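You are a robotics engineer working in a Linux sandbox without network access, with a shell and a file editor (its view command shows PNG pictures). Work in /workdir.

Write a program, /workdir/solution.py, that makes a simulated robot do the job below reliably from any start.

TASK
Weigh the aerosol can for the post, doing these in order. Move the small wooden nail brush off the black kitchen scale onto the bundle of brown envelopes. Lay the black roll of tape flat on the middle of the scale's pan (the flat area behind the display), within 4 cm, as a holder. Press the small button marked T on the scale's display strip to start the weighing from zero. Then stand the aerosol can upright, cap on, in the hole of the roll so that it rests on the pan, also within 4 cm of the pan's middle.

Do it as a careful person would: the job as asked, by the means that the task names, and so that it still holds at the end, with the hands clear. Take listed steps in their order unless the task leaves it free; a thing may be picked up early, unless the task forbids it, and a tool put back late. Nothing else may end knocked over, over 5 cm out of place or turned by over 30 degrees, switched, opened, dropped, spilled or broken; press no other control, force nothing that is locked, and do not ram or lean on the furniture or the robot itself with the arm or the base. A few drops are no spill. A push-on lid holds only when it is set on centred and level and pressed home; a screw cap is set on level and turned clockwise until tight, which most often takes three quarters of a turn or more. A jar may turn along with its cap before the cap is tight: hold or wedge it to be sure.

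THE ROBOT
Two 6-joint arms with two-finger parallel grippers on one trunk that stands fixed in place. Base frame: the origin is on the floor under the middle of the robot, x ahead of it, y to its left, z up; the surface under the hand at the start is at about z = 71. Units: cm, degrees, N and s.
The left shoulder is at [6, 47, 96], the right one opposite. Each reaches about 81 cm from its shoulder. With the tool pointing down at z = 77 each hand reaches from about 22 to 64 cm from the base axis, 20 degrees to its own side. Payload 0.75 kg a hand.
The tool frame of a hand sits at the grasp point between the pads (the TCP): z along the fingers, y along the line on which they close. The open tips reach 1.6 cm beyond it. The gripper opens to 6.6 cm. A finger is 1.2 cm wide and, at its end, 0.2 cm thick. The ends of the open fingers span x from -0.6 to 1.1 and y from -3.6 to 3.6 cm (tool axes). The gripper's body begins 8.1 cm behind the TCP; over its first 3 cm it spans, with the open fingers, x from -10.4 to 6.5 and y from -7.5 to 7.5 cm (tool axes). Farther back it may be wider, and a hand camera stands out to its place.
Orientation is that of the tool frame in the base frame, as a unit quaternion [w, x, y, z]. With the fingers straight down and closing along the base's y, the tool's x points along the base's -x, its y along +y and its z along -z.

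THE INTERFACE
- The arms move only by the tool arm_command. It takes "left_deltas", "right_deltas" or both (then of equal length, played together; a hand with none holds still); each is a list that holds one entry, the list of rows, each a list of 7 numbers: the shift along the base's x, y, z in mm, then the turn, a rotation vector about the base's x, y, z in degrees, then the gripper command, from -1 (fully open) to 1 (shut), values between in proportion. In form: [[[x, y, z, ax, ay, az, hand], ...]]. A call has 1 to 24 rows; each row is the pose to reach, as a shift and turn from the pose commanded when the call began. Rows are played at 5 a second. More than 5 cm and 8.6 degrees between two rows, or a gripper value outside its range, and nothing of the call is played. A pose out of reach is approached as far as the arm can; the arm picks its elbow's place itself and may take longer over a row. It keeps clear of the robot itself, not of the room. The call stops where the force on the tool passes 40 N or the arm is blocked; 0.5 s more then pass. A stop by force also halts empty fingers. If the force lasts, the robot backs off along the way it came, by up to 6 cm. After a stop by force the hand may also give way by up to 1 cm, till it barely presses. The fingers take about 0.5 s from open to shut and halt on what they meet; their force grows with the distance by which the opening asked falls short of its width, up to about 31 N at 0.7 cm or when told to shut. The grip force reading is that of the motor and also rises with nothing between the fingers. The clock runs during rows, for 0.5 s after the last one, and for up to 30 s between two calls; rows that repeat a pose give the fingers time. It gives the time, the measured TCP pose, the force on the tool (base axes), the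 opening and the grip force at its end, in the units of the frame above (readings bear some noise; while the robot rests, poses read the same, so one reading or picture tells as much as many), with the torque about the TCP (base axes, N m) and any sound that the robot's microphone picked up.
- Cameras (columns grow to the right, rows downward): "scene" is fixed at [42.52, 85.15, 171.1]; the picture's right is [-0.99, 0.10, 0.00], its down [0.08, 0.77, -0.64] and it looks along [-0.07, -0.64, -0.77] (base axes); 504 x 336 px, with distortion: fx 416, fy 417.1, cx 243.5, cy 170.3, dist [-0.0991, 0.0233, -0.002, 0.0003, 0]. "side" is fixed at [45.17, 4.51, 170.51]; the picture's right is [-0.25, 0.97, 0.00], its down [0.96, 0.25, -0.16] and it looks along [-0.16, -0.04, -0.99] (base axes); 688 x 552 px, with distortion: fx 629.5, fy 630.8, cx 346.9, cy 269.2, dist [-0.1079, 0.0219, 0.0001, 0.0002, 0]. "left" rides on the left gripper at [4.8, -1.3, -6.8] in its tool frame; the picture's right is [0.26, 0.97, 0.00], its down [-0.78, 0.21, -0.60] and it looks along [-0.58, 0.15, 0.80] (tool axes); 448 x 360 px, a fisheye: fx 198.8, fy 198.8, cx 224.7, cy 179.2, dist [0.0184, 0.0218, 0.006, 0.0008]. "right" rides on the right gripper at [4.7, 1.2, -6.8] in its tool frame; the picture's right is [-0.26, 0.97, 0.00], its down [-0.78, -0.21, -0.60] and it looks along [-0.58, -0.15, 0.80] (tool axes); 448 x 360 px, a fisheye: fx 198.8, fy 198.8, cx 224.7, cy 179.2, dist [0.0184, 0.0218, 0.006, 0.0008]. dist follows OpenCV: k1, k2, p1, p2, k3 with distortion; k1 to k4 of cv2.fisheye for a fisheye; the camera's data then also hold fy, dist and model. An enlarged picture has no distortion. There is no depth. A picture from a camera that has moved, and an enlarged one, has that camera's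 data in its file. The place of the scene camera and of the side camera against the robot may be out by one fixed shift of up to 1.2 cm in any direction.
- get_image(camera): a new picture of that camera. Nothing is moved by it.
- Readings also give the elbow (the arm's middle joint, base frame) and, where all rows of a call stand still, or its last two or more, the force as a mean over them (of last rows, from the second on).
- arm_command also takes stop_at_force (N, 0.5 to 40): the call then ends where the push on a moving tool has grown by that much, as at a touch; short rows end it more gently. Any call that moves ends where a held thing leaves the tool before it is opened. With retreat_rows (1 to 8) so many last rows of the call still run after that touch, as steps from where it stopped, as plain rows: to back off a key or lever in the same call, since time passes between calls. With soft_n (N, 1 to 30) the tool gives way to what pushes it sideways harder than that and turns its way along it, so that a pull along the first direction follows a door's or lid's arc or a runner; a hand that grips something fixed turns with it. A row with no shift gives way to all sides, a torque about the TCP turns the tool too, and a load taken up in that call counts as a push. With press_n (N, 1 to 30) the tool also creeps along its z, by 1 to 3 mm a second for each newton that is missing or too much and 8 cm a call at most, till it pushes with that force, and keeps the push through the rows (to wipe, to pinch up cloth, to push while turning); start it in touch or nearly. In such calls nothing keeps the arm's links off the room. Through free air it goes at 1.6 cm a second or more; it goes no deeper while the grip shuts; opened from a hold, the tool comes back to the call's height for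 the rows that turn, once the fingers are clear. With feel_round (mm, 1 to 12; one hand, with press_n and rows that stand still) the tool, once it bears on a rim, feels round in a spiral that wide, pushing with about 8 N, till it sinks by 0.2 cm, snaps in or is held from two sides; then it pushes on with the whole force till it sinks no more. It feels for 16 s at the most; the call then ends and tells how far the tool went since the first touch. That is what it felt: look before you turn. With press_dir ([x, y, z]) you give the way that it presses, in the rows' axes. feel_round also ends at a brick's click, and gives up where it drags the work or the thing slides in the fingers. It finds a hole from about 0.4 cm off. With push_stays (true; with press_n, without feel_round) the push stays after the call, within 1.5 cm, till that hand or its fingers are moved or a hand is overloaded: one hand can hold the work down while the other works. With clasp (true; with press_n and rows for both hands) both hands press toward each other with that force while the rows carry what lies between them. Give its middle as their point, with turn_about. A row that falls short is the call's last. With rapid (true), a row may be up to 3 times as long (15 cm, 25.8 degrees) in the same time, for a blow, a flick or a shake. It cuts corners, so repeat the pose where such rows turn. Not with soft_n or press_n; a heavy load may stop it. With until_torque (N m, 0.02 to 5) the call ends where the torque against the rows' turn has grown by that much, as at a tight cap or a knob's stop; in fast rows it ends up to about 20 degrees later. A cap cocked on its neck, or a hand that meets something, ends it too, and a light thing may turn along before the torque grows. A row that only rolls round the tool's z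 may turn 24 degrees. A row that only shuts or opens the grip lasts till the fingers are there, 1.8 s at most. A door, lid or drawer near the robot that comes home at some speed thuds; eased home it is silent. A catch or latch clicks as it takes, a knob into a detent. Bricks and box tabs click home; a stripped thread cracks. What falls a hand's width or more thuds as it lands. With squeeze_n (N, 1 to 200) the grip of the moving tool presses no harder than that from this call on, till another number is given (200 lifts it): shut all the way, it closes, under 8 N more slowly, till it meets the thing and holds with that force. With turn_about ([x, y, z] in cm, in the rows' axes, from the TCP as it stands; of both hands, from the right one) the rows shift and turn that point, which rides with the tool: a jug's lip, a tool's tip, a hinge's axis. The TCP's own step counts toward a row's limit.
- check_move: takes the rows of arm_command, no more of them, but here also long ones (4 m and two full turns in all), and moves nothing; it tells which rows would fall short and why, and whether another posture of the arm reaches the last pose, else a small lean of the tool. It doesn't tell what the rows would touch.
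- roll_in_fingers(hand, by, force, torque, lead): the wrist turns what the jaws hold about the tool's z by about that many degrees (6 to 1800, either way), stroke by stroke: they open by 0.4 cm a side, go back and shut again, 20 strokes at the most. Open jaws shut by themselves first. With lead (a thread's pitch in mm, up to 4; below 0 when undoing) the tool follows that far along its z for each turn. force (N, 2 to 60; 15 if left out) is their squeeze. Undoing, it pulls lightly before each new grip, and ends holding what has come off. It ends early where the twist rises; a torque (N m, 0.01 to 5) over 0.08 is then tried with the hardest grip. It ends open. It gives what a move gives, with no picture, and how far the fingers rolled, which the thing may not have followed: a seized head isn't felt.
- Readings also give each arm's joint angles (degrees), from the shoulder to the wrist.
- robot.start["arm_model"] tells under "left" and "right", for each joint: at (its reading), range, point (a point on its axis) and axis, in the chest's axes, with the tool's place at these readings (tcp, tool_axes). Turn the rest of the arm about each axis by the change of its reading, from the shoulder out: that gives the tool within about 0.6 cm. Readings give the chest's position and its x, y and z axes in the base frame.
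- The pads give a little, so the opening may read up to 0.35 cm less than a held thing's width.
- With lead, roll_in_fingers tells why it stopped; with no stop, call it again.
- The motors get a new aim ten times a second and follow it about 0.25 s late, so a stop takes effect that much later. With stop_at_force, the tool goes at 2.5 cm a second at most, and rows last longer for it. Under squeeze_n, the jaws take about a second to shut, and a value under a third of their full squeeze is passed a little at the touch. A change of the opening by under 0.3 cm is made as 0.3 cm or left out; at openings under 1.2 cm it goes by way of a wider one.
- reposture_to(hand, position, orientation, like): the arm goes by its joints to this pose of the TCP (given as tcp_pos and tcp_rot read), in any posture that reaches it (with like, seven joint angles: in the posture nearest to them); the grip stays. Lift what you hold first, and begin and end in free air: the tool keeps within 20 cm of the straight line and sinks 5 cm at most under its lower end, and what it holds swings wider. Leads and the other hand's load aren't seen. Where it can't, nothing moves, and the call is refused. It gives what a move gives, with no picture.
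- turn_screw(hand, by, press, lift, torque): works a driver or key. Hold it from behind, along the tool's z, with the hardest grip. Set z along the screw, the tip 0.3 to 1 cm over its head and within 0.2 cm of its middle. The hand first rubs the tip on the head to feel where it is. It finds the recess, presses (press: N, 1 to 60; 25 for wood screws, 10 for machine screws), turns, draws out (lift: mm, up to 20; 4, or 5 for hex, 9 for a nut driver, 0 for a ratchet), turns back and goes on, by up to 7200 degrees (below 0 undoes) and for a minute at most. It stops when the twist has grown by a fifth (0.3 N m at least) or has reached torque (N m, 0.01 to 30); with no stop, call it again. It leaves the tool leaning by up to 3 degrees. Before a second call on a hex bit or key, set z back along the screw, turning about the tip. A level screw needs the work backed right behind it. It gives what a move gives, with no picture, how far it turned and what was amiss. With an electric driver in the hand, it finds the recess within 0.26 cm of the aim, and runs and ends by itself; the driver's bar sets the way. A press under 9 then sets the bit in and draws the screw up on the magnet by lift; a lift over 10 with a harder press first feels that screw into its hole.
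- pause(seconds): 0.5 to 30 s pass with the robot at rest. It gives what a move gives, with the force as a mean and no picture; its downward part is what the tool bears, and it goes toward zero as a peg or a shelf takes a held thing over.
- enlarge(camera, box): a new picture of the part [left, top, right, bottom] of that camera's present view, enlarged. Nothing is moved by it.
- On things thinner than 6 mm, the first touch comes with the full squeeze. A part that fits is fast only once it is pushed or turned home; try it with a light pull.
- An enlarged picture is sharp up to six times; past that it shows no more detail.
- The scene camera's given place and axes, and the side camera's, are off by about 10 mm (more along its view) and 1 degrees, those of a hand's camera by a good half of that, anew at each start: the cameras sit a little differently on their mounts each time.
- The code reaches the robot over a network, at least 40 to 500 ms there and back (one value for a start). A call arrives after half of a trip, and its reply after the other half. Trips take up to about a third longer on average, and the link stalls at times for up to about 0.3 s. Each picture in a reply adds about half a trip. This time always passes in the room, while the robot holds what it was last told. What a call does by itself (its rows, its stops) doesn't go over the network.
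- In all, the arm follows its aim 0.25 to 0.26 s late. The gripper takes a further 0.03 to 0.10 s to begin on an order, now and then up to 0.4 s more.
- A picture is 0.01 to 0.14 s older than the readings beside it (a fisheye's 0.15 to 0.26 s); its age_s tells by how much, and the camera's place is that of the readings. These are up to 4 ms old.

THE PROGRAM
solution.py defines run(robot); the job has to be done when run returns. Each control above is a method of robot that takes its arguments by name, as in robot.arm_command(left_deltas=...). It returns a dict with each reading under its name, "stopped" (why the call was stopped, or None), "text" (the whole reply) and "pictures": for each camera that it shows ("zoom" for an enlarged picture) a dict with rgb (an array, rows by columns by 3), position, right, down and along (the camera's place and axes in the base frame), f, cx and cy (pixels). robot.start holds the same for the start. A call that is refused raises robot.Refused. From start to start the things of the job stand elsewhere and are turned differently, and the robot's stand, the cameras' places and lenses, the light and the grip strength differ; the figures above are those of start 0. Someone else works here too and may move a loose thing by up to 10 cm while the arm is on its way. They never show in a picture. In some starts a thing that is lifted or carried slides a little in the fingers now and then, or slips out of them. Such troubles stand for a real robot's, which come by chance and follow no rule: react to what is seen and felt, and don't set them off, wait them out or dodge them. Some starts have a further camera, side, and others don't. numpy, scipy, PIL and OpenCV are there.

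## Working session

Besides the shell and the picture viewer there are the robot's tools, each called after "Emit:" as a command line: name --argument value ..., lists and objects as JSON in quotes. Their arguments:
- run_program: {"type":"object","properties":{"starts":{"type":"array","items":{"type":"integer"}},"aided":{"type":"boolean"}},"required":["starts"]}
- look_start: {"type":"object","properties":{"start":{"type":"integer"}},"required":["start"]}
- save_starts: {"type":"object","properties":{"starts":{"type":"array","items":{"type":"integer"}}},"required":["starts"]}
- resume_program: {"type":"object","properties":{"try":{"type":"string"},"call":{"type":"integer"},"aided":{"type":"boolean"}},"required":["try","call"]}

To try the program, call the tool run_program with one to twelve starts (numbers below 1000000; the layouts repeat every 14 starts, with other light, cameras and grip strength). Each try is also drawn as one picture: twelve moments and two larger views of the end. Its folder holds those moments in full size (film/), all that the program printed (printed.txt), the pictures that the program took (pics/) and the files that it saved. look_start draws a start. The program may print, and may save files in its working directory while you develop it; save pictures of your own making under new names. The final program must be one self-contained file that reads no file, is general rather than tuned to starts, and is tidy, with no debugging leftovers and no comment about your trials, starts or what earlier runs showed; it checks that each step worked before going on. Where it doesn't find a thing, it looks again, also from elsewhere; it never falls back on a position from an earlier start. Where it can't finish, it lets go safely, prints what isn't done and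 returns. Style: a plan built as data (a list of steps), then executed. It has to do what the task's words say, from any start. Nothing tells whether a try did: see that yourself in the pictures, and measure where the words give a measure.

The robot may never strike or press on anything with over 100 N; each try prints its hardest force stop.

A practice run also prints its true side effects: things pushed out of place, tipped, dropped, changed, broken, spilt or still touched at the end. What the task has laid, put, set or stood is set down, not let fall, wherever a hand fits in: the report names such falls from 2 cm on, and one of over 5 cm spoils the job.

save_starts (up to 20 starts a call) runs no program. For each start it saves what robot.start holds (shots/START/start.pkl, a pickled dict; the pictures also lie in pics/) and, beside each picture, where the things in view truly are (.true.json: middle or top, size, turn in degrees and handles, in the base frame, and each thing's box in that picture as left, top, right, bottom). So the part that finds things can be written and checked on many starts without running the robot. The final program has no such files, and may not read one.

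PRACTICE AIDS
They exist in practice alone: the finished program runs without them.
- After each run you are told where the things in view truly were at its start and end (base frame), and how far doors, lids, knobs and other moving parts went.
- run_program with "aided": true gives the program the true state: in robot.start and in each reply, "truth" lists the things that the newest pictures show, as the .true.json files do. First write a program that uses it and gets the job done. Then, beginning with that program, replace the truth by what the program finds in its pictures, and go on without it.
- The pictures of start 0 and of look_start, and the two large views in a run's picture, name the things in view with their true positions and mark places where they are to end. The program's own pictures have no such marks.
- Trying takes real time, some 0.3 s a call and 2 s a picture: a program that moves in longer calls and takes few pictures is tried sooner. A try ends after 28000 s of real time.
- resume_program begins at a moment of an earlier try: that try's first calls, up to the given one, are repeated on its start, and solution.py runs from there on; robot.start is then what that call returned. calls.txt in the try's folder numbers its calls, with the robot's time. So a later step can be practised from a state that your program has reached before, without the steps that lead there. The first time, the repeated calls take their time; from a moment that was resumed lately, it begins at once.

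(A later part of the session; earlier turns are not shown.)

```bash
cd /workdir && cat src/e_world.py; cat dev/wrap.py; cat dev/ed.py
```

```text
# ---------------------------------------------------------------- what is believed about the room

FIXED_CAMERAS = ("scene", "side")
SUPPORTS = ("scale", "bundle")
WORK_AREA, WHOLE_TABLE = (19, -52, 82, 52), (15, -75, 82, 75)
PLATFORM = (pose((-12.5, 0, 0)), (30.0, 70.0, 83.5, 0.0))       # the robot's own stand
FAR_GOODS = (30.0, 70.0, 86.0, 0.0)                             # the boxes on the table beyond the scale


def six(cm, degrees):
    return np.repeat([cm, degrees], 3).astype(float)


CAMERA_DOUBT = six(1.4, 1.0)
WOBBLE = six(0.15, 0.35)        # the part of an arm's error that changes as it moves
ARM_DOUBT = np.r_[0.7, 1.0, 1.0, 2.5, 2.5, 2.5, 0.5, 0.5, 0.5, six(0.25, 0.6), WOBBLE]
SIGHTING_DOUBT = six(0.07, 0.7)
SURPRISE = 13.0                 # a sighting that disagrees more than this shows a thing that has moved


class World:
    """An extended Kalman filter over the things' poses and the errors of cameras and arms."""

    def __init__(self, start):
        doubts = {**dict.fromkeys(FIXED_CAMERAS, CAMERA_DOUBT), **dict.fromkeys(HANDS, ARM_DOUBT),
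                  **dict.fromkeys(SHAPES, np.ones(6))}
        ends = np.cumsum([len(doubt) for doubt in doubts.values()])
        self.block = {name: np.arange(end - len(doubts[name]), end) for name, end in zip(doubts, ends)}
        self.state = np.zeros(ends[-1])
        self.spread = np.diag(np.concatenate(list(doubts.values())) ** 2)
        self.frames, self.holders, self.joints, self.openings, self.mounts = {}, {}, {}, {}, {}
        self.shoulders = {hand: np.add(start["chest position"], start["arm_model"][hand]["point"][1])
                          for hand in HANDS}
        self.read(start)
        for hand in HANDS:
            self.mounts[hand] = inverse(self.read_tool(hand)) @ View(start["pictures"][hand]).given

    def read(self, reply):
        """Take in the arms' readings."""
        for hand in HANDS:
            joints = np.delete(reply[hand + "_joint angles"], 2) * JOINT_SIGNS[hand]
            kept = math.exp(-np.abs(joints - self.joints.get(hand, joints)).max() / 12)
            self.joints[hand], self.openings[hand] = joints, reply[hand + "_opening"]
            wobble = self.block[hand][-6:]
            self.state[wobble] *= kept
            self.spread[wobble] *= kept
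            self.spread[:, wobble] *= kept
            self.spread[wobble, wobble] += (1 - kept * kept) * WOBBLE ** 2

    def part(self, name, state=None):
        return (self.state if state is None else state)[self.block[name]]

    def read_tool(self, hand):
        return Arm(self.shoulders[hand]).tool(self.joints[hand])

    def arm(self, hand, state=None):
        errors = self.part(hand, state)
        return Arm(self.shoulders[hand] + errors[6:9], errors[:6], small(errors[9:15] + errors[15:]))

    def tool(self, hand, state=None):
        return self.arm(hand, state).tool(self.joints[hand])

    def eye(self, camera, view, state=None):
        if camera in HANDS:
            return self.tool(camera, state) @ self.mounts[camera]
        return view.given @ small(self.part(camera, state))

    def pose(self, name, state=None):
        frame = self.frames[name] @ small(self.part(name, state))
        return self.tool(self.holders[name], state) @ frame if name in self.holders else frame

    def reset(self, name, doubt):
        """Drop all that was learnt about a thing or an arm."""
        block = self.block[name]
        self.state[block] = self.spread[block] = self.spread[:, block] = 0
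        self.spread[block, block] = np.square(doubt)

    def put(self, name, frame, doubt, holder=None):
        """Believe a thing to be here, whatever was believed before."""
        self.reset(name, doubt)
        self.holders.pop(name, None)
        self.frames[name] = frame
        if holder:
            self.holders[name], self.frames[name] = holder, inverse(self.tool(holder)) @ frame

    def forget(self, name):
        self.frames.pop(name, None)
        self.holders.pop(name, None)

    def loosen(self, name, doubt):
        self.spread[self.block[name], self.block[name]] += np.square(doubt)

    def floor(self, name, place):
        """The height of what a thing at this place lies on, and whether it surely lies flat on that."""
        for other in SUPPORTS:
            if other in self.frames and name not in SUPPORTS:
                body = SHAPES[other].body
                gap = beside(place, self.pose(other), body)
                if gap < SHAPES[name].body[1]:
                    return TABLE + body[2], gap < -0.8
        return TABLE, True

    def lay(self, name, frame, doubt):
        """Believe a thing to rest within doubt (cm) of here."""
        floor, flat = self.floor(name, frame[:3, 3])
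        if flat and not (name == "can" and toppled(frame)):
            self.put(name, flat_pose(*frame[:2, 3], floor, bearing(frame[:3, 0])), (doubt, doubt, 0.06, 0.3, 0.3, 10))
        else:
            self.put(name, frame, six(doubt, 12))

    def weigh(self, misses, sources, name):
        """The state and spread that a measurement of a thing leads to, and how unlikely it is."""
        state, block = self.state, self.block[name]
        for _ in range(3):
            miss = misses(state)
            slopes = np.zeros((len(miss), len(state)))
            for i in np.concatenate([self.block[source] for source in {name, *sources}]):
                slopes[:, i] = (misses(state + 1e-3 * (np.arange(len(state)) == i)) - miss) / 1e-3
            news = slopes @ (state - self.state) - miss
            blur = slopes[:, block] * SIGHTING_DOUBT
            precision = np.linalg.inv(slopes @ self.spread @ slopes.T + blur @ blur.T + np.eye(len(miss)))
            gain = self.spread @ slopes.T @ precision
            state = self.state + gain @ news
        spread = self.spread - gain @ slopes @ self.spread
        return state, (spread + spread.T) / 2, news @ precision @ news

    def accept(self, name, sighting, camera, view):
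        """Take in a sighting, unless it contradicts what is believed."""
        period, turned = SHAPES[name].period, bearing(self.pose(name)[:3, :3].T @ sighting.pose[:3, 0])
        points = sighting.points @ turn(UP * (period * round(turned / period) if period else turned)).T
        sigma = sighting.sigma * math.sqrt(max(1, len(points) / 20)) * max(1, SHAPES[name].plain / sighting.support)

        def misfit(in_camera):
            return ((view.lens(in_camera) - sighting.pixels) * sighting.normals).sum(1) / sigma

        def misses(state):
            return misfit(to_local(self.eye(camera, view, state), to_base(self.pose(name, state), points)))

        state, spread, surprise = self.weigh(misses, (camera, self.holders.get(name, camera)), name)
        if surprise > SURPRISE + (misfit(to_local(view.pose, to_base(sighting.pose, sighting.points))) ** 2).sum():
            return False
        self.state, self.spread = state, spread
        return True

    def legible(self, name, camera, view, points):
        """Which points of a thing a picture shows, and not where they run together with other edges."""
        eye = view.pose[:3, 3]
        rays = unit(eye - points)
        plain = (rays[:, 2] > 0.42) | (name == "can") | (self.holders.get(name) == camera)
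        if name == "brush" and "bundle" in self.frames:
            behind = points - rays * ((points[:, 2] - TABLE - 1) / np.maximum(rays[:, 2], 0.1))[:, None]
            plain &= np.abs(beside(behind, self.pose("bundle"), SHAPES["bundle"].body)) > 0.7
        return plain & view.shows(view.project(points)) & self.in_sight(points, eye, (name, camera))

    def showing(self, name, camera, view):
        """The share of a thing's outline that a picture ought to show, if it is where it is believed."""
        frame = self.pose(name)
        outline = SHAPES[name].outlines[0](to_local(frame, view.pose[:3, 3]))
        return self.legible(name, camera, view, to_base(frame, outline.points)).mean()

    def slid(self, name):
        """Poses that a held thing may have taken by sliding down or swinging in the fingers."""
        frame, tool = self.pose(name), self.tool(self.holders[name])
        if name == "can":
            return [moved(frame, -UP * drop) for drop in np.arange(1.5, 10, 1.5)]
        return [tool @ pose(axes=turn((0, swing, 0))) @ inverse(tool) @ frame for swing in (-36, -24, -12, 12, 24, 36)]

    def sightings(self, name, camera, view):
        """The fits of a thing in a picture, near its believed place or anywhere, the best first."""
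        shape, believed, area, floor = SHAPES[name], [], WORK_AREA, TABLE + 0.9 * (name not in SUPPORTS)
        if name in self.frames:
            believed = [self.pose(name)]
            x, y, _ = place = believed[0][:3, 3]
            area, floor = (x - 13, y - 13, x + 13, y + 13), self.floor(name, place)[0]

        def fitted(outline, guesses, reach):
            fits = (fit(view, outline, guess, reach, lambda points: self.legible(name, camera, view, points))
                    for guess in guesses if guess[0, 3] < self.far_edge() + 3 - shape.body[1])
            return list(filter(None, fits))

        results = []
        for outline in shape.outlines:
            if name in self.holders:
                found = self.slid(name)
            elif name == "can":
                found = search_can(view, floor, area, 0, 3)
            else:
                attitudes = [flat_pose(0, 0, floor, yaw) for yaw in range(0, max(shape.period, 1), 6)]
                found = search_flat(view, outline, floor + shape.level, attitudes, area)
            results += fitted(outline, believed, 0.5) + fitted(outline, believed + found, 1.2)
        if name == "can" and name not in self.holders and all(one.support < 0.9 * shape.plain for one in results):
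            for tilt in (60, 75, 90):
                results += fitted(can_outline, search_can(view, TABLE, WHOLE_TABLE, tilt, 1), 1.2)
        return sorted(results, key=lambda one: -one.support * min(1, one.seen + 0.4))

    def relocate(self, name, sighting, camera, view):
        """Believe a thing to have gone to where it is sighted, if that fits the picture."""
        before = self.state.copy(), self.spread.copy(), dict(self.frames)
        if name in self.holders:
            self.put(name, sighting.pose, six(1.5, 10), self.holders[name])
        else:
            self.lay(name, sighting.pose, 5.0)
        if self.accept(name, sighting, camera, view):
            return True
        self.state, self.spread, self.frames = before
        return False

    def observe(self, name, camera, view):
        """Look for a thing in a picture: True if it is seen, False if it is missed, None if it is hidden."""
        view.pose, plain, known = self.eye(camera, view), SHAPES[name].plain, name in self.frames
        showing = self.showing(name, camera, view) if known else 1.0
        sightings = self.sightings(name, camera, view) if showing > 0.15 else []
        blends_in = known and name == "brush" and self.floor(name, self.pose(name)[:3, 3])[0] == TABLE + BUNDLE_TOP
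        faint = [one for one in sightings
                 if known and one.support / plain > (0.2 if blends_in else 0.45) and one.seen > 0.15]
        clear = [one for one in sightings if one.seen > 0.3
                 and one.support / plain > 0.6 + 0.8 * max(0, 0.75 - min(one.seen, showing + 0.15))][:1]
        least = min(0.75 * plain, clear[0].support - 0.25 * plain) if clear else 0
        if (any(self.accept(name, one, camera, view) for one in faint if one.support > least)
                or any(self.relocate(name, one, camera, view) for one in clear)
                or any(self.accept(name, one, camera, view) for one in faint if one.support <= least)):
            return True
        if not clear or name in self.holders:
            return False if showing > 0.6 else None
        if not known or apart(clear[0].pose[:3, 3], self.pose(name)[:3, 3]) > 2:
            self.lay(name, clear[0].pose, 2.0)      # its edges don't fit a level pose, so only its place counts
        return True

    def far_edge(self):
        """Where the boxes on the far table begin."""
        return self.pose("scale")[0, 3] + 27 if "scale" in self.frames else WORK_AREA[2]

    def bodies(self, ignore=()):
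        return [(self.pose(name), SHAPES[name].body) for name in self.frames if name not in ignore]

    def arm_balls(self, hand):
        centres, radii = self.arm(hand).hull(self.joints[hand], np.r_[PALM_BALLS, finger_balls(self.openings[hand])])
        return centres[0], radii

    def in_sight(self, points, eye, ignore):
        """Which points no other thing and no arm hides from an eye."""
        rays, lengths = unit(eye - points), np.linalg.norm(eye - points, axis=1)[:, None]
        steps = np.minimum(np.geomspace(0.8, 40, 18), lengths)
        clear = np.ones(len(points), bool)
        for frame, body in self.bodies(ignore):
            clear &= outside(points[:, None] + rays[:, None] * steps[..., None], frame, body).min(1) > 0.1
        for centres, radii in (self.arm_balls(hand) for hand in HANDS if hand not in ignore):
            offsets = centres - points[:, None]
            along = np.clip((offsets * rays[:, None]).sum(2), 0, lengths)
            clear &= (np.linalg.norm(offsets - along[..., None] * rays[:, None], axis=2) > radii).all(1)
        return clear

    def clearance(self, hand, joints, balls, ignore=()):
        """For each posture, the gap between the arm with these balls on its tool and all else."""
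        centres, radii = self.arm(hand).hull(joints, balls)
        bodies = [PLATFORM, (pose((self.far_edge() + FAR_GOODS[0], 0, 0)), FAR_GOODS), *self.bodies(ignore)]
        gaps = [centres[..., 2] - TABLE] + [outside(centres, frame, body) for frame, body in bodies]
        if other_hand(hand) not in ignore:
            gaps += [np.linalg.norm(centres - centre, axis=2) - size - 2
                     for centre, size in zip(*self.arm_balls(other_hand(hand)))]
        return (np.min(gaps, 0) - radii).min(1)


def other_hand(hand):
    return HANDS[1 - HANDS.index(hand)]


# ======== development wrapper (never part of the final program)
import pickle, time, traceback, os
np.set_printoptions(precision=2, suppress=True, linewidth=200)
_NAMES = {'scale':'kitchen scale','bundle':'bundle of envelopes','brush':'nail brush','tape':'duct tape','can':'air freshener can'}
_MOVES=[]
_LOG, _PICS, _CALLS, _S = [], [], [], {'t':0,'truth':{},'fresh':set()}
def _say(*a): _LOG.append('%6.1f '%_S['t']+' '.join(str(x) for x in a))
class _Proxy:
    def __init__(s, r): s._r = r; s._note(r.start)
    def _note(s, r):
        _S['t'] = r.get('t', _S['t'])
        if r.get('truth'):
            _S['truth'].update({t['name']: t for t in r['truth']}); _S['fresh']={t['name'] for t in r['truth']}
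    def __getattr__(s, n):
        f = getattr(s._r, n)
        if n in ('start','Refused'): return f
        def g(**kw):
            try: r = f(**kw)
            except s._r.Refused as e:
                _CALLS.append((n,kw,{'refused':str(e)})); _say('REFUSED', n, e); raise
            s._note(r); _CALLS.append((n, kw, {k: v for k, v in r.items() if k not in ('pictures','scene','side','left','right','zoom')}))
            if r.get('stopped'): _say('#%d'%len(_CALLS),'STOP', r['stopped'][:150])
            for l in r['text'].split('\n'):
                if l.startswith('heard'): _say('SOUND', l[:150])
            return r
        return g
def _wrap(cls, name, before=None, after=None):
    f = getattr(cls, name)
    def g(self, *a, **k):
        if before: before(self, *a, **k)
        r = f(self, *a, **k)
        if after: after(self, r, *a, **k)
        return r
    setattr(cls, name, g)
def _terr(w, name):
    t = _S['truth'].get(_NAMES[name])
    if not t or name not in w.frames or _NAMES[name] not in _S['fresh']: return ''
    h = {'can':19.5}.get(name, SHAPES[name].body[2])
    return f"err {to_base(w.pose(name),(0,0,h/2))-t['centre']} tilt {between(w.pose(name)[:3,2],UP):.0f}/{t['tilt']}"
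def _took(job, v, cam, box=None):
    _PICS.append(dict(cam=cam, box=box, pic=v.picture, call=len(_CALLS), t=_S['t'], world=pickle.dumps(job.world.__dict__), marks={}, truth=dict(_S['truth']))); v.index=len(_PICS)-1
def _sighted(w, r, name, cam, v):
    v.last = r
def _observed(w, r, name, cam, v):
    S = getattr(v,'last',[]); v.last=[]; i=getattr(v,'index',-1)
    if i>=0 and S: _PICS[i]['marks'][name]=(r,S[0].pixels,S[0].support/SHAPES[name].plain,S[0].seen)
    if r is not None or S: _say(f'  p{i} {cam} {name} {r}', ' '.join(f'{s.support/SHAPES[name].plain:.2f}/{s.seen:.2f}' for s in S[:1]), (w.pose(name)[:3,3] if name in w.frames else ''), _terr(w,name))
def _followed(h, r, postures, *a, **k):
    goal=np.asarray(postures)[-1]; arm=h.world.arm(h.name); c=_CALLS[-1][2]
    _say(f'#{len(_CALLS)} {h.name} at',h.tool[:3,3],'miss',h.tool[:3,3]-arm.tool(goal)[:3,3],'dq',(h.joints-goal).round(1),'sl',np.sign(h.slack).astype(int),'q',h.joints.round().astype(int),'F',c.get(h.name+'_contact_force'),'op',h.opening)
    _MOVES.append((h.name,goal,h.joints,h.slack,len(_CALLS),h.load))
_wrap(Job,'take',after=_took); _wrap(World,'sightings',after=_sighted); _wrap(World,'observe',after=_observed); _wrap(Hand,'follow',after=_followed)
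_wrap(World,'put',before=lambda w,n,f,d,holder=None:_say('   put',n,f[:3,3],holder or ''))
_wrap(Hand,'open_to',after=lambda h,r,o:_say(f'#{len(_CALLS)} {h.name} grip',o,h.opening,_CALLS[-1][2].get(h.name+'_finger_force')))
_wrap(Job,'calibrate',after=lambda j,r,h:_say('mount',h.name,j.world.mounts[h.name][:3,3]))
for _n in ('pick','set_down','find','view_from','close_in','recover','put_aside','release','survey','spot_from_above'):
    if hasattr(Job,_n): _wrap(Job,_n,before=lambda j,*a,_n=_n,**k:_say('==',_n,*[x if isinstance(x,str) else x.name for x in a if isinstance(x,(str,Hand))]))
_wrap(Hand,'flip_wrist',after=lambda h,r,p:_say('flip',h.name,h.joints))
_at=attempt
def attempt(job,act,*about):
    _say('====',act.__name__,*about); return _at(job,act,*about)
_dz=display_shows_zero
def display_shows_zero(v,s):
    r=_dz(v,s); _say('DISPLAY',r,'p%d'%v.index); return r
_ti=Trouble.__init__
def _tinit(s,*a): _ti(s,*a); _say('TROUBLE',*a)
Trouble.__init__=_tinit
_run = run
def run(robot):
    t0=time.process_time()
    try: _run(_Proxy(robot))
    except Exception: _say(traceback.format_exc()); print(traceback.format_exc()[-200:])
    finally:
        open('log.txt','w').write('\n'.join(_LOG)+'\n'); pickle.dump(_PICS,open('pics.pkl','wb')); pickle.dump(_CALLS,open('calls.pkl','wb')); pickle.dump(_MOVES,open('moves.pkl','wb'))
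        pickle.dump({k:v for k,v in robot.start.items()},open('start.pkl','wb'))
        print(f"t {_S['t']} cpu {time.process_time()-t0:.0f} calls {len(_CALLS)} pics {len(_PICS)} troubles {sum('TROUBLE' in l for l in _LOG)}")
def sub(f,a,b):
    s=open(f).read(); assert s.count(a)==1,(f,a,s.count(a)); open(f,'w').write(s.replace(a,b))
def span(f,a,b,new):
    s=open(f).read(); assert s.count(a)==1,(f,a,s.count(a)); i=s.index(a); j=s.index(b,i+1); open(f,'w').write(s[:i]+new+s[j:])
S='src/b_shapes.py'; V='src/c_vision.py'; A='src/d_arm.py'; W='src/e_world.py'; H='src/f_hand.py'; J='src/g_job.py'
```

```bash
cd /workdir && cat src/a_geometry.py src/b_shapes.py src/c_vision.py
```

```text
"""Weigh the aerosol can: clear the scale, lay the tape roll on it, tare, stand the can in the roll.

The things are found by fitting edge models of them to the pictures.  One filter holds their
places together with the errors of the cameras and of the arms, so that every move is aimed
at what was last seen.  Units: cm, degrees, N; poses are 4 x 4 matrices in the base frame.
"""
import math
from collections import namedtuple

import cv2
import numpy as np
from scipy.spatial.transform import Rotation

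TABLE = 71.0
UP = np.array([0.0, 0.0, 1.0])
HANDS = ("left", "right")


# ---------------------------------------------------------------- geometry

def unit(v):
    v = np.asarray(v, float)
    return v / (np.linalg.norm(v, axis=-1, keepdims=True) + 1e-12)


def turn(vector):
    """The rotation matrix of a rotation vector in degrees."""
    return cv2.Rodrigues(np.radians(np.asarray(vector, float)))[0]


def turn_of(matrix):
    return Rotation.from_matrix(matrix).as_rotvec(degrees=True)


def pose(place=(0, 0, 0), axes=np.eye(3)):
    result = np.eye(4)
    result[:3, :3], result[:3, 3] = axes, place
    return result


def flat_pose(x, y, z, yaw):
    return pose((x, y, z), turn(UP * yaw))


def moved(frame, shift=(0, 0, 0), twist=(0, 0, 0)):
    """The frame shifted, and turned about its own origin, along the base's axes."""
    return pose(frame[:3, 3] + shift, turn(twist) @ frame[:3, :3])


def small(error):
    """The pose of a shift and a rotation vector."""
    return pose(error[:3], turn(error[3:]))


def inverse(frame):
    return pose(-frame[:3, 3] @ frame[:3, :3], frame[:3, :3].T)


def to_base(frame, points):
    return np.asarray(points, float) @ frame[:3, :3].T + frame[:3, 3]


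def to_local(frame, points):
    return (np.asarray(points, float) - frame[:3, 3]) @ frame[:3, :3]


def bearing(vector):
    return math.degrees(math.atan2(vector[1], vector[0]))


def level(angle):
    """The horizontal unit vector with this bearing."""
    return np.array([math.cos(math.radians(angle)), math.sin(math.radians(angle)), 0.0])


def between(a, b):
    return math.degrees(math.acos(np.clip(unit(a) @ unit(b), -1, 1)))


def toppled(frame):
    return between(frame[:3, 2], UP) > 30


def apart(a, b):
    """The horizontal distance of two points."""
    return math.hypot(a[0] - b[0], a[1] - b[1])


def wrap(angle, period=360):
    return (angle + period / 2) % period - period / 2


# ---------------------------------------------------------------- what the things look like
# A thing's frame sits in the middle of its foot.  An outline is a set of points on edges, each
# with the edge's direction, the way out of the surface that it bounds, and the picture channel
# that drops along that way (SHADE: the brightness steps either way).

BRIGHT, WARM, YELLOW, BLUE, WOOD, SHADE = range(6)
Outline = namedtuple("Outline", "points along out channel weight")

SCALE_TOP, PAN, BUTTON, DISPLAY = 1.8, (0.0, 1.8, 1.8), (5.5, -8.5, 2.1), (0.0, -8.48, 1.8)
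BRUSH_TOP, BRUSH_WIDTH = 3.4, 3.6
BUNDLE_TOP = 1.4
TAPE_TOP, TAPE_HOLE, TAPE_CORE, TAPE_RIM = 4.8, 3.8, 4.1, 5.75
CAN_RADIUS, CAN_TOP, CAP_MIDDLE, CAP_FOOT = 2.85, 21.6, 19.0, 16.5


def border(half_x, half_y, corner, pitch):
    """Points round a rounded rectangle, and the outward normals there."""
    points, normals = [], []
    for k in range(4):
        out, side = level(90 * k), level(90 * k + 90)
        reach, span = (half_x, half_y - corner) if k % 2 == 0 else (half_y, half_x - corner)
        count = math.ceil(2 * span / pitch)
        for i in range(count):
            points.append(out * reach + side * span * ((2 * i + 1) / count - 1))
            normals.append(out)
        count = round(corner * math.pi / 2 / pitch)
        for i in range(count):
            normals.append(level(90 * (k + (i + 0.5) / count)))
            points.append(out * (reach - corner) + side * span + normals[-1] * corner)
    return np.array(points), np.array(normals)


def circle(radius, count):
    return border(radius, radius, radius, 2 * math.pi * radius / count)


def edge(points, along, out, channel, weight=1.0):
    count = len(points)
    return Outline(points, np.broadcast_to(along, points.shape), np.broadcast_to(out, points.shape),
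                   np.full(count, channel), np.full(count, weight))


def join(*parts):
    return Outline(*(np.concatenate(field) for field in zip(*parts)))


def select(outline, keep):
    return Outline(*(field[keep] for field in outline))


def flat_edge(ring, middle, channel, weight=1.0, sense=1):
    points, normals = ring
    return edge(points + middle, np.cross(UP, normals), sense * normals, channel, weight)


def block_edge(ring, low, high, eye, channel):
    """The silhouette of a block: its foot on the sides that face the eye, else its top."""
    points, normals = ring
    facing = ((eye - points) * normals).sum(1) > 0
    return flat_edge(ring, np.where(facing, low, high)[:, None] * UP, channel)


def band_edge(radius, height, eye, near, out, channel, weight=1.0):
    """The near or the far half of a circle round an upright cylinder."""
    points, normals = circle(radius, 28)
    facing = (unit((eye - points) * (1, 1, 0)) * normals).sum(1)
    part = edge(points + UP * height, np.cross(UP, normals), out(normals), channel, weight)
    return select(part, facing > 0.3 if near else facing < -0.1)


def flank_edge(radius, low, high, count, eye, channel, weight=1.0):
    """The two straight silhouettes of an upright cylinder."""
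    swing = math.degrees(math.acos(radius / max(apart(eye, (0, 0)), radius)))
    heights = np.linspace(low, high, count)[:, None] * UP
    normals = (level(bearing(eye) + swing), level(bearing(eye) - swing))
    return join(*(edge(heights + radius * normal, UP, normal, channel, weight) for normal in normals))


SCALE_OUTLINE = join(
    flat_edge(border(8.5, 11.0, 2.2, 1.5), UP * 1.7, SHADE, 0.5),
    flat_edge(border(3.0, 1.2, 0.0, 0.6), DISPLAY, BRIGHT),
    flat_edge(border(2.05, 0.3, 0.0, 0.7), (0.0, 9.1, SCALE_TOP), BRIGHT, 0.7),
    flat_edge(circle(0.3, 4), BUTTON, BRIGHT, 0.7))
TAPE_OUTLINE = join(
    flat_edge(circle(TAPE_CORE, 36), UP * TAPE_TOP, WARM),
    flat_edge(circle(TAPE_HOLE, 36), UP * TAPE_TOP, WARM, 0.7, -1),
    flat_edge(circle(TAPE_RIM, 36), UP * TAPE_TOP, SHADE, 0.5))
BRUSH_RING = border(4.7, 1.77, 1.3, 0.55)
BUNDLE_RING = border(11.1, 5.6, 0.0, 1.2)


def can_outline(eye):
    return join(
        flank_edge(2.8, CAP_FOOT + 0.3, 20.6, 7, eye, YELLOW),
        flank_edge(CAN_RADIUS, 5.5, 15.0, 14, eye, SHADE),
        flank_edge(CAN_RADIUS, 0.8, 3.5, 4, eye, BLUE, 0.5),
        band_edge(2.6, CAN_TOP - 0.1, eye, eye[2] < CAN_TOP, lambda n: UP, YELLOW),
        band_edge(CAN_RADIUS, CAP_FOOT, eye, True, lambda n: -UP, YELLOW),
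        band_edge(CAN_RADIUS, CAP_FOOT - 0.95, eye, True, lambda n: UP, BRIGHT),
        band_edge(CAN_RADIUS, 0.45, eye, True, lambda n: -UP, BLUE, 0.5))


def brush_outline(channel):
    return lambda eye: block_edge(BRUSH_RING, 1.6, BRUSH_TOP - 0.25, eye, channel)


# outlines: for an eye in the thing's frame; level: where most of them lie;
# period: the turn after which it looks the same (0: any);
# body: half its length, half its width, its height and the radius of its corners;
# plain: the share of its outline that a good picture shows.
Shape = namedtuple("Shape", "outlines level period body plain")
SHAPES = {
    "scale": Shape([lambda eye: SCALE_OUTLINE], SCALE_TOP, 360, (8.5, 11.0, SCALE_TOP, 2.2), 0.65),
    "bundle": Shape([lambda eye: block_edge(BUNDLE_RING, 0.2, BUNDLE_TOP, eye, WARM)],
                    1.0, 180, (11.2, 5.7, BUNDLE_TOP, 0.0), 0.9),
    "can": Shape([can_outline], 16.0, 0, (CAN_RADIUS, CAN_RADIUS, CAN_TOP, CAN_RADIUS), 0.72),
    "tape": Shape([lambda eye: TAPE_OUTLINE], TAPE_TOP, 0, (TAPE_RIM, TAPE_RIM, TAPE_TOP, TAPE_RIM), 0.52),
    "brush": Shape([brush_outline(WARM), brush_outline(WOOD)], 2.6, 180, (4.75, BRUSH_WIDTH / 2, BRUSH_TOP, 1.3), 0.85),
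}


def beside(points, frame, body):
    """How far points lie outside a body's footprint (inside: below zero)."""
    half_x, half_y, _, corner = body
    x, y = np.moveaxis(np.abs(to_local(frame, points)[..., :2]) - (half_x, half_y) + corner, -1, 0)
    return np.hypot(np.maximum(x, 0), np.maximum(y, 0)) + np.minimum(np.maximum(x, y), 0) - corner


def outside(points, frame, body):
    """How far points lie outside a body (inside: below zero)."""
    side, over = beside(points, frame, body), np.abs(to_local(frame, points)[..., 2] - body[2] / 2) - body[2] / 2
    return np.hypot(np.maximum(side, 0), np.maximum(over, 0)) + np.minimum(np.maximum(side, over), 0)


BALLS = {       # x, y, z and radius of balls that fill the things to be carried
    "brush": np.array([(x, 0, 1.7, 1.8) for x in np.linspace(-3.2, 3.2, 4)]),
    "tape": np.array([(*level(angle)[:2] * 4.0, 2.2, 2.3) for angle in range(0, 360, 36)]),
    "can": np.array([(0, 0, z, 3.0) for z in np.linspace(3.0, 18.8, 7)]
                    + [(*level(angle)[:2] * 2.0, 0.9, 1.1) for angle in range(0, 360, 60)]),
}


# ---------------------------------------------------------------- finding things in one picture

CLEAR_STEP = np.array([0.10, 7.0, 10.0, 2.5, 0.012, 0.035])   # per channel: a slope that half convinces
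Sighting = namedtuple("Sighting", "pose points pixels normals sigma support seen")


class View:
    """A picture, its lens, and the pose from which it is believed to be taken."""

    def __init__(self, picture):
        self.picture = picture
        self.rgb = picture["rgb"].astype(np.float32)
        axes = np.column_stack([picture[key] for key in ("right", "down", "along")])
        self.pose = self.given = pose(picture["position"], Rotation.from_matrix(axes).as_matrix())
        red, green, blue = cv2.split(self.rgb)
        light = np.log((red + green + blue) / 3 + 12)
        wood = np.log((red + 40) / (blue + 40))
        planes = (light, red - blue, np.minimum(red, green) - blue, blue - red, wood, light)
        self.planes = [cv2.GaussianBlur(plane, (0, 0), 0.8) for plane in planes]
        self.free = np.ones(light.shape, np.uint8)
        if picture.get("model") == "fisheye":
            rows, columns = np.indices(light.shape)
            self.free[np.hypot(columns - picture["cx"], rows - picture["cy"]) > 216] = 0

    def lens(self, points):
        """Pixels of points that are given in the camera's frame."""
        picture, k = self.picture, self.picture.get("dist")
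        x, y, z = np.moveaxis(points, -1, 0)
        if picture.get("model") == "fisheye":
            radius = np.hypot(x, y) + 1e-9
            angle = np.minimum(np.arctan2(radius, z), 1.6)
            a2 = angle * angle
            gain = angle * (1 + a2 * (k[0] + a2 * (k[1] + a2 * (k[2] + a2 * k[3])))) / radius
            x, y = x * gain, y * gain
        else:
            x, y = x / np.maximum(z, 1e-2), y / np.maximum(z, 1e-2)
            if k is not None:
                r2 = np.minimum(x * x + y * y, 1.5)
                gain = 1 + r2 * (k[0] + r2 * (k[1] + r2 * k[4]))
                x, y = (x * gain + 2 * k[2] * x * y + k[3] * (r2 + 2 * x * x),
                        y * gain + 2 * k[3] * x * y + k[2] * (r2 + 2 * y * y))
        return np.stack([picture["f"] * x + picture["cx"],
                         picture.get("fy", picture["f"]) * y + picture["cy"]], -1)

    def project(self, points):
        return self.lens(to_local(self.pose, points))

    def shows(self, pixels):
        return sample(self.free, pixels, cv2.BORDER_CONSTANT) > 0


def sample(plane, pixels, beyond=cv2.BORDER_REPLICATE):
    """The plane's values at an array of pixel positions."""
    grid = np.clip(pixels, -9, 9999).astype(np.float32)
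    grid = grid.reshape(-1, pixels.shape[-2], 2)
    values = cv2.remap(plane, grid, None, cv2.INTER_LINEAR, borderMode=beyond)
    return values.reshape(pixels.shape[:-1] + plane.shape[2:])


def conviction(slope, channel):
    """How surely (0 to 1) a drop of this size is an edge."""
    slope = np.where(channel == SHADE, np.abs(slope), np.maximum(slope, 0)) / CLEAR_STEP[channel]
    return slope * slope / (1 + slope * slope)


def trace(view, outline, frame):
    """An outline in the picture: pixels, outward unit normals and pixels per cm."""
    pixels, ahead, outside = (view.project(to_base(frame, outline.points + 0.05 * step))
                              for step in (0, outline.along, outline.out))
    normals = unit(ahead - pixels)[:, ::-1] * (1, -1)
    normals *= np.where(((outside - pixels) * normals).sum(1) < 0, -1, 1)[:, None]
    density = view.picture["f"] / np.linalg.norm(to_base(frame, outline.points) - view.pose[:3, 3], axis=1)
    return pixels, normals, density


def nearest_edges(view, outline, pixels, normals, density, reach):
    """For each outline point the offset (pixels) of the best edge within reach (cm), and its worth."""
    window = np.clip(reach * density, 2.0, 40.0)
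    steps = np.arange(-math.ceil(window.max()) - 2, math.ceil(window.max()) + 2.1, 0.5)
    slope = np.zeros((len(pixels), len(steps) - 2), np.float32)
    for channel in np.unique(outline.channel):
        rows = outline.channel == channel
        spread = (normals[rows, ::-1] * (1, -1) * np.clip(0.08 * density[rows], 0.7, 2.5)[:, None])[:, None]
        line = pixels[rows, None] + normals[rows, None] * steps[:, None]
        profile = sum(sample(view.planes[channel], line + k * spread) for k in range(-2, 3)) / 5
        slope[rows] = profile[:, :-2] - profile[:, 2:]
    channel = outline.channel[:, None]
    size = np.where(channel == SHADE, np.abs(slope), slope)
    steps, before, middle, after = steps[2:-2], size[:, :-2], size[:, 1:-1], size[:, 2:]
    worth = conviction(middle, channel) * (middle >= np.maximum(before, after)) * (middle > 0)
    worth *= np.abs(steps) <= window[:, None]
    liking = worth * np.abs(middle) ** 0.3 * np.exp(-0.7 * (steps / window[:, None]) ** 2)
    best = (np.arange(len(pixels)), liking.argmax(1))
    bend = np.minimum(before[best] - 2 * middle[best] + after[best], -1e-6)
    return steps[best[1]] + np.clip(0.25 * (before[best] - after[best]) / bend, -0.25, 0.25), worth[best]


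def fit(view, outline_of, guess, first_reach, visible):
    """Pull an outline onto the picture's edges, from up to first_reach (cm) away."""
    doubt, change = np.array([1, 1, 1.5, 4, 4, 6.0]), np.zeros(6)
    for reach in np.geomspace(first_reach, 0.15, 6):
        frame = moved(guess, change[:3], change[3:])
        whole = outline_of(to_local(frame, view.pose[:3, 3]))
        keep = visible(to_base(frame, whole.points))
        if keep.sum() < 10:
            return None
        outline = select(whole, keep)
        pixels, normals, density = trace(view, outline, frame)
        offsets, worth = nearest_edges(view, outline, pixels, normals, density, reach)
        found = pixels + normals * offsets[:, None]
        sigma = np.hypot(0.5, 0.04 * density)
        slopes = np.column_stack([
            ((view.project(to_base(moved(frame, step[:3], step[3:]), outline.points)) - pixels) * normals).sum(1)
            for step in 0.01 * np.eye(6)]) / 0.01
        step, miss = np.zeros(6), offsets
        for slack in (reach, reach / 2, reach / 3, reach / 4):
            trust = worth * outline.weight / (1 + (miss / np.hypot(sigma, slack * density)) ** 2) ** 2
            weighted = slopes.T * trust / np.hypot(sigma, reach * density / 2) ** 2
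            step = np.linalg.solve(weighted @ slopes + np.diag(doubt ** -2.0), weighted @ offsets - change / doubt ** 2)
            miss = offsets - slopes @ step
        change += step
    trust = worth * outline.weight / (1 + (miss / (3 * sigma)) ** 2) ** 2
    good, mean = trust > 0.15, trust.sum() / outline.weight.sum()
    lopsided = np.linalg.norm((trust - mean * outline.weight) @ normals) / outline.weight.sum()
    return Sighting(moved(guess, change[:3], change[3:]), outline.points[good], found[good], normals[good],
                    (sigma / np.sqrt(trust + 1e-9))[good], mean - lopsided, outline.weight.sum() / whole.weight.sum())


def peaks(score, count, spacing):
    """The cells (row, column) of a map's best local maxima."""
    summit = (score >= cv2.dilate(score, np.ones((spacing, spacing), np.uint8))) & (score > 0.15)
    cells = np.argwhere(summit)
    return [tuple(cell) for cell in cells[np.argsort(-score[summit])[:count]]]


def search_flat(view, outline_of, height, attitudes, area, count=3, cell=0.25, slack=3):
    """Likely poses of a low thing.  attitudes: its possible poses at x = y = 0; area: x0, y0, x1, y1."""
    margin = round(15 / cell)
    xs, ys = (np.arange(area[k] - 15, area[k + 2] + 15, cell) for k in (0, 1))
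    pixels = view.project(np.stack(np.broadcast_arrays(xs[None], ys[:, None], height), -1))
    free = cv2.erode(view.shows(pixels).astype(np.uint8), np.ones((3, 3), np.uint8)).astype(np.float32)
    maps, slopes = {}, {}

    def evidence(channel, way):
        if channel not in slopes:
            plane = cv2.GaussianBlur(sample(view.planes[channel], pixels), (0, 0), 0.6)
            slopes[channel] = [cv2.Sobel(plane, cv2.CV_32F, *order) / -8 for order in ((1, 0), (0, 1))]
        if (channel, way) not in maps:
            (sx, sy), (c, s, _) = slopes[channel], level(way * 22.5)
            aligned = (sx * c + sy * s) ** 2 / (sx * sx + sy * sy + 1e-9)
            sure = (conviction(sx * c + sy * s, channel) * aligned ** 2 * free).astype(np.float32)
            sure = cv2.dilate(sure, cv2.getStructuringElement(cv2.MORPH_ELLIPSE, (2 * slack - 1,) * 2))
            sure = cv2.GaussianBlur(np.maximum(sure, 0.2 * (1 - free)), (0, 0), slack / 2)
            maps[channel, way] = np.ascontiguousarray(sure[::2, ::2])
        return maps[channel, way]

    rows, columns = (len(ys) + 1) // 2 - margin, (len(xs) + 1) // 2 - margin
    scores = np.zeros((len(attitudes), rows, columns), np.float32)
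    for score, attitude in zip(scores, attitudes):
        outline = outline_of(to_local(attitude, UP * 500))
        offsets = np.round(to_base(attitude, outline.points)[:, :2] / cell / 2).astype(int) + margin // 2
        outward = outline.out @ attitude[:3, :3].T
        for (i, j), out, channel, weight in zip(offsets, outward, outline.channel, outline.weight):
            score += weight * evidence(channel, round(bearing(out) / 22.5) % 16)[j:j + rows, i:i + columns]
        score /= outline.weight.sum()
    return [moved(attitudes[scores[:, j, i].argmax()], (xs[2 * i + margin], ys[2 * j + margin], 0))
            for j, i in peaks(scores.max(0), count, 5)]


def search_can(view, floor, area, tilt, count):
    """Likely poses of the can at this tilt: a yellow cap at the end of a paler, less yellow body."""
    red, green, blue = cv2.split(cv2.GaussianBlur(view.rgb, (0, 0), 1.0))
    yellow = np.clip((2 * np.minimum(red, green) - red - blue) / (red + 40) / 0.25, 0, 1) * view.free
    pale = np.clip(np.minimum(blue, green) / 90, 0, 1) * (1 - yellow) * view.free
    navy = np.clip((blue - red) / 20, 0, 1) * view.free
    attitudes = spin("z", range(0, 360 if tilt else 1, 6)) @ turn((0, tilt, 0))
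    axes, xs, ys = attitudes[:, :, 2], *(np.arange(area[k], area[k + 2], 0.5) for k in (0, 1))
    caps = np.stack(np.broadcast_arrays(xs[None], ys[:, None], floor + (CAN_RADIUS, 0, CAP_MIDDLE) @ axes[0]), -1)
    likely = sample(yellow, view.project(caps), cv2.BORDER_CONSTANT) > 0.4
    if not likely.any():
        return []
    feet = caps[likely][:, None] - CAP_MIDDLE * axes
    across = unit(np.cross(axes, view.pose[:3, 3] - feet))

    def share(plane, sides, heights):
        return np.mean([sample(plane, view.project(
            feet + across * side + np.cross(across, axes) * math.sqrt(max(0, 8 - side * side)) + axes * height),
            cv2.BORDER_CONSTANT) for side in sides for height in heights], 0)

    cap = share(yellow, (-2, 0, 2), (17.3, 19, 20.8)) - share(yellow, (-3.9, 3.9), (17.5, 20))
    body = share(pale, (-2, 0, 2), (7, 11, 14.5)) - 0.4 * share(pale, (-3.9, 3.9), (7, 13))
    scores = np.zeros((*likely.shape, len(axes)), np.float32)
    scores[likely] = cap * (0.6 + 0.3 * body + 0.2 * share(navy, (-1.5, 1.5), (1.0, 2.0, 16.0)))
    return [pose(caps[cell], attitudes[scores[cell].argmax()]) @ pose(-CAP_MIDDLE * UP)
            for cell in peaks(scores.max(2), count, 5)]
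```

```bash
cd /workdir && cp -r src /tmp/src_bak4 && cat dev/t_h.py && cat dev/fake.py && ls runs | tail -30 && grep -l "isn't held\|left the tool\|held thing" runs/0{0,1}*/log.txt | head -40
```

```text
src=open('dev/fake.py').read().split("if __name__")[0]
src=src.replace("        h.heard='click'\n","""        h.heard='click'
        if h.load and len(path)>8:
            f=a.links(path)[0]@(inverse(h.tool)@w.pose(h.load)); HH.append('%s z %.1f..%.1f tilt %.0f len %.0f'%(h.load[:2],f[:,2,3].min()-TABLE,f[:,2,3].max()-TABLE,np.degrees(np.arccos(f[:,2,2].clip(-1,1))).max(),np.linalg.norm(np.diff(f[:,:3,3],axis=0),axis=1).sum())) if apart(f[0,:3,3],f[-1,:3,3])>5 else 0
""")
HH=[]; exec(src)
for s in range(14):
    HH.clear(); dry(s); print(s,' | '.join(HH))
# kinematic dry run without pictures: checks planning on all layouts
exec(open('dev/lib.py').read())
class Fake:
    class Refused(Exception): pass
    def __init__(s,st): s.start=st; s.r={k:v for k,v in st.items() if k!='pictures'}; s.n=0
def dry(s,verbose=False,shift=None):
    st=pickle.load(open(f'shots/{s}/start.pkl','rb')); T={}
    for f in glob.glob(f'shots/{s}/pics/*.true.json'):
        for t in json.load(open(f))['things']: T[t['name']]=t
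    TP=truth_poses(T); job=Job(Fake(st)); w=job.world; out=[]
    if shift: shift(TP)
    for n in SHAPES: w.lay(n,TP[n],1)
    def follow(h,postures,pace=0):
        path=dense([h.joints,*postures],2); a=w.arm(h.name)
        g=w.clearance(h.name,path,PALM_BALLS,(h.load,)); sp=np.linalg.norm(a.links(path)[2]-a.shoulder,axis=1)
        goal=np.array(postures[-1])
        h.heard='click'
        w.joints[h.name]=goal; out.append((g.min(),sp.max(),np.abs(path[:,4]).min(),between(h.tool[:3,2],UP)-90 if h.load else np.nan))
        if verbose: print('  ',h.name,len(postures),h.tool[:3,3],goal.round(),'gap %.1f span %.1f'%(g.min(),sp.max()),'top %.0f'%a.links(path)[0][:,2,3].max(),'pitch %.0f'%(between(h.tool[:3,2],UP)-90))
    def flip(h,p):
        if verbose: print('   flip',h.tool[:3,3],w.arm(h.name).tool(p)[:3,3])
        w.joints[h.name]=p
    def open_to(h,o): w.openings[h.name]=o if o else cur[0]
    cur=[0]
    Hand.follow=follow; Hand.flip_wrist=flip; Hand.open_to=open_to; Job.look=lambda j,*c,at=None:{n:True for n in SHAPES}; Job.take=lambda *a:None
    globals()['display_shows_zero']=lambda *a:True
    res=''
    for h in job.hands.values(): h.park()
    for n,wd in (('brush',3.5),('tape',2),('tare',0),('can',5.6),('park',0)):
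        cur[0]=wd; t=time.time(); out.clear()
        if verbose: print(n)
        try:
            if n=='tare': job.tare()
            elif n=='park': [h.park() for h in job.hands.values()]
            else: job.move(n)
            o=np.array(out); res+=f'| {n[:2]} g {o[:,0].min():.1f} sp {o[:,1].max():.0f} p {np.nanmean(np.r_[o[:,3],o[-1:,3] if n not in CARGO else []]) if n in CARGO else 0:.0f} '
        except Trouble as e: res+=f'| {n} {e}'; break
    return res
if __name__=='__main__':
    for s in sys.argv[1:] or range(14): print(s,dry(s,len(sys.argv)==2))
016_start5
016_start6
016_start7
016_start8
016_start9
017_start10
017_start12
017_start2
018_start2
018_start5
018_start8
019_start5
020_start3
020_start5
020_start8
021_start52
021_start53
021_start55
021_start59
021_start62
021_start66
021_start67
022_start11
022_start9
023_start0
023_start1
023_start12
023_start4
023_start6
023_start7
runs/009_start5/log.txt
runs/011_start20/log.txt
runs/011_start25/log.txt
runs/013_start34/log.txt
runs/013_start37/log.txt
runs/016_start11/log.txt
```

```bash
cd /workdir && for r in 011_start20 011_start25 013_start34 013_start37 016_start11; do echo "## $r"; grep -n -B6 -m1 "TROUBLE" runs/$r/log.txt | cut -c1-150; done; python3 dev/t_h.py
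```

```text
## 011_start20
146-  78.3   p32 side bundle True 0.98/1.00 [62.78 28.71 71.  ] err [-0.44 -0.07  0.  ] tilt 2/0
147-  78.3   p32 side can True 1.03/1.00 [ 66.96 -17.85  70.99] err [-0.53 -0.17  0.04] tilt 0/0
148-  78.3   p32 side tape True 0.80/0.55 [ 45.1  -16.74  73.2 ] err [-0.5  -0.06  0.  ] tilt 1/1
149-  78.3   p32 side brush True 0.77/1.00 [63.08 28.77 72.41] err [-0.23 -0.03  0.01] tilt 0/0
150-  78.3 == set_down right
151-  83.3 #61 STOP stopped in row 9 (right hand): the held thing left the tool; the commanded pose is now the measured one
152:  83.3 TROUBLE the right hand was stopped in row 9 (right hand): the held thing left the tool; the commanded pose is now the measured one
## 011_start25
81-  46.4   p16 left scale True 1.23/0.89 [46.88 -4.96 70.97] err [-0.12  0.04 -0.03] tilt 0/0
82-  46.4   p16 left can None 1.21/0.10 [ 55.3  -22.33  70.95] err [-0.1   0.03 -0.  ] tilt 0/0
83-  46.4   p16 left brush True 1.06/1.00 [46.86  0.32 72.83] err [-0.04  0.02  0.03] tilt 0/0
84-  46.4    put brush [46.86  0.32 72.83] left
85-  49.0 #34 left grip 0 3.5 31.8
86-  51.5 #35 STOP stopped in row 8 (left hand): the held thing left the tool; the commanded pose is now the measured one
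87:  51.5 TROUBLE the left hand was stopped in row 8 (left hand): the held thing left the tool; the commanded pose is now the measured one
## 013_start34
99-  44.0 #38 left at [42.5   5.59 75.43] miss [-0.08  0.22 -0.04] dq [ 0.  -0.3  0.7  0.4 -0.3 -0.7] sl [ 1  1 -1  1 -1 -1] q [-55  47  79  24  41 -6
100-  44.0   p22 left scale True 1.27/0.40 [46.86  5.06 70.97] err [-0.14  0.06 -0.03] tilt 0/0
101-  44.0   p22 left brush True 1.08/0.78 [42.57  5.4  72.84] err [-0.03  0.1   0.04] tilt 0/0
102-  44.0    put brush [42.57  5.4  72.84] left
103-  46.2 #40 left grip 0 3.48 33.5
104-  48.8 #41 STOP stopped in row 8 (left hand): the held thing left the tool; the commanded pose is now the measured one
105:  48.8 TROUBLE the left hand was stopped in row 8 (left hand): the held thing left the tool; the commanded pose is now the measured one
## 013_start37
151-  77.3   p31 side can True 0.93/1.00 [ 47.56 -30.82  70.98] err [0.46 0.17 0.03] tilt 0/0
152-  77.3   p31 side tape True 1.07/0.54 [ 32.82 -22.42  75.75] err [ 0.43  0.03 -0.05] tilt 1/0
153-  77.3   p31 side brush True 0.90/0.91 [41.68 21.52 72.41] err [0.38 0.22 0.01] tilt 0/0
154-  77.3   p32 right tape True 1.42/0.47 [ 32.83 -22.39  75.74] err [ 0.42  0.04 -0.06] tilt 1/0
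155-  77.3 == set_down right
156-  81.6 #62 STOP stopped in row 7 (right hand): the held thing left the tool; the commanded pose is now the measured one
157:  81.6 TROUBLE the right hand was stopped in row 7 (right hand): the held thing left the tool; the commanded pose is now the measured one
## 016_start11
89-  45.1   p18 left scale True 1.09/0.62 [47.39 -4.95 70.98] err [ 0.39  0.06 -0.02] tilt 0/0
90-  45.1   p18 left can True 1.26/0.29 [ 55.94 -22.53  70.9 ] err [ 0.54 -0.14 -0.05] tilt 0/0
91-  45.1   p18 left tape True 0.70/0.17 [ 40.79 -29.37  71.02] err [ 0.38 -0.07  0.02] tilt 0/0
92-  45.1   p18 left brush True 1.03/0.72 [45.1  -5.98 76.29] err [0.52 0.23 0.18] tilt 3/5
93-  45.1 == set_down left
94-  49.0 #38 STOP stopped in row 8 (left hand): the held thing left the tool; the commanded pose is now the measured one
95:  49.0 TROUBLE the left hand was stopped in row 8 (left hand): the held thing left the tool; the commanded pose is now the measured one
0 br z 4.8..4.8 tilt 0 len 23 | ta z 5.2..10.6 tilt 3 len 39 | ca z 9.6..9.6 tilt 0 len 21
1 br z 4.8..4.9 tilt 0 len 33 | ta z 5.2..6.8 tilt 0 len 37 | ca z 9.6..9.7 tilt 0 len 26
2 br z 4.8..4.9 tilt 1 len 28 | ta z 4.5..5.2 tilt 8 len 30 | ca z 9.6..9.6 tilt 0 len 27
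3 br z 4.6..4.8 tilt 1 len 27 | ta z 5.2..8.8 tilt 33 len 37 | ca z 9.6..9.6 tilt 0 len 29
4 br z 4.8..4.8 tilt 0 len 23 | ta z 5.2..6.4 tilt 14 len 25 | ca z 9.6..9.6 tilt 0 len 25
5 br z 4.8..5.8 tilt 8 len 43 | ta z 5.2..5.4 tilt 0 len 19 | ca z 9.6..9.6 tilt 0 len 26
6 br z 4.7..4.8 tilt 1 len 25 | ta z 5.2..8.5 tilt 25 len 30 | ca z 9.6..9.7 tilt 0 len 30
7 br z 4.8..4.8 tilt 0 len 25 | ta z 5.2..5.3 tilt 0 len 21 | ca z 9.6..9.6 tilt 0 len 27
8 br z 4.8..4.8 tilt 0 len 22 | ta z 5.2..6.8 tilt 1 len 37 | ca z 9.6..9.7 tilt 1 len 28
9 br z 4.8..5.8 tilt 7 len 25 | ta z 5.2..5.4 tilt 1 len 20 | ca z 9.6..9.7 tilt 1 len 27
10 br z 4.7..4.8 tilt 1 len 21 | ta z 5.2..6.4 tilt 14 len 31 | ca z 9.6..9.6 tilt 0 len 17
11 br z 3.7..4.8 tilt 5 len 33 | ta z 5.2..6.4 tilt 3 len 28 | ca z 9.6..9.6 tilt 0 len 19
12 br z 4.8..4.8 tilt 0 len 33 | ta z 4.9..5.3 tilt 7 len 31 | ca z 9.6..9.6 tilt 0 len 24
13 br z 4.7..4.8 tilt 1 len 35 | ta z 5.2..8.6 tilt 29 len 33 | ca z 9.6..9.6 tilt 0 len 26
```

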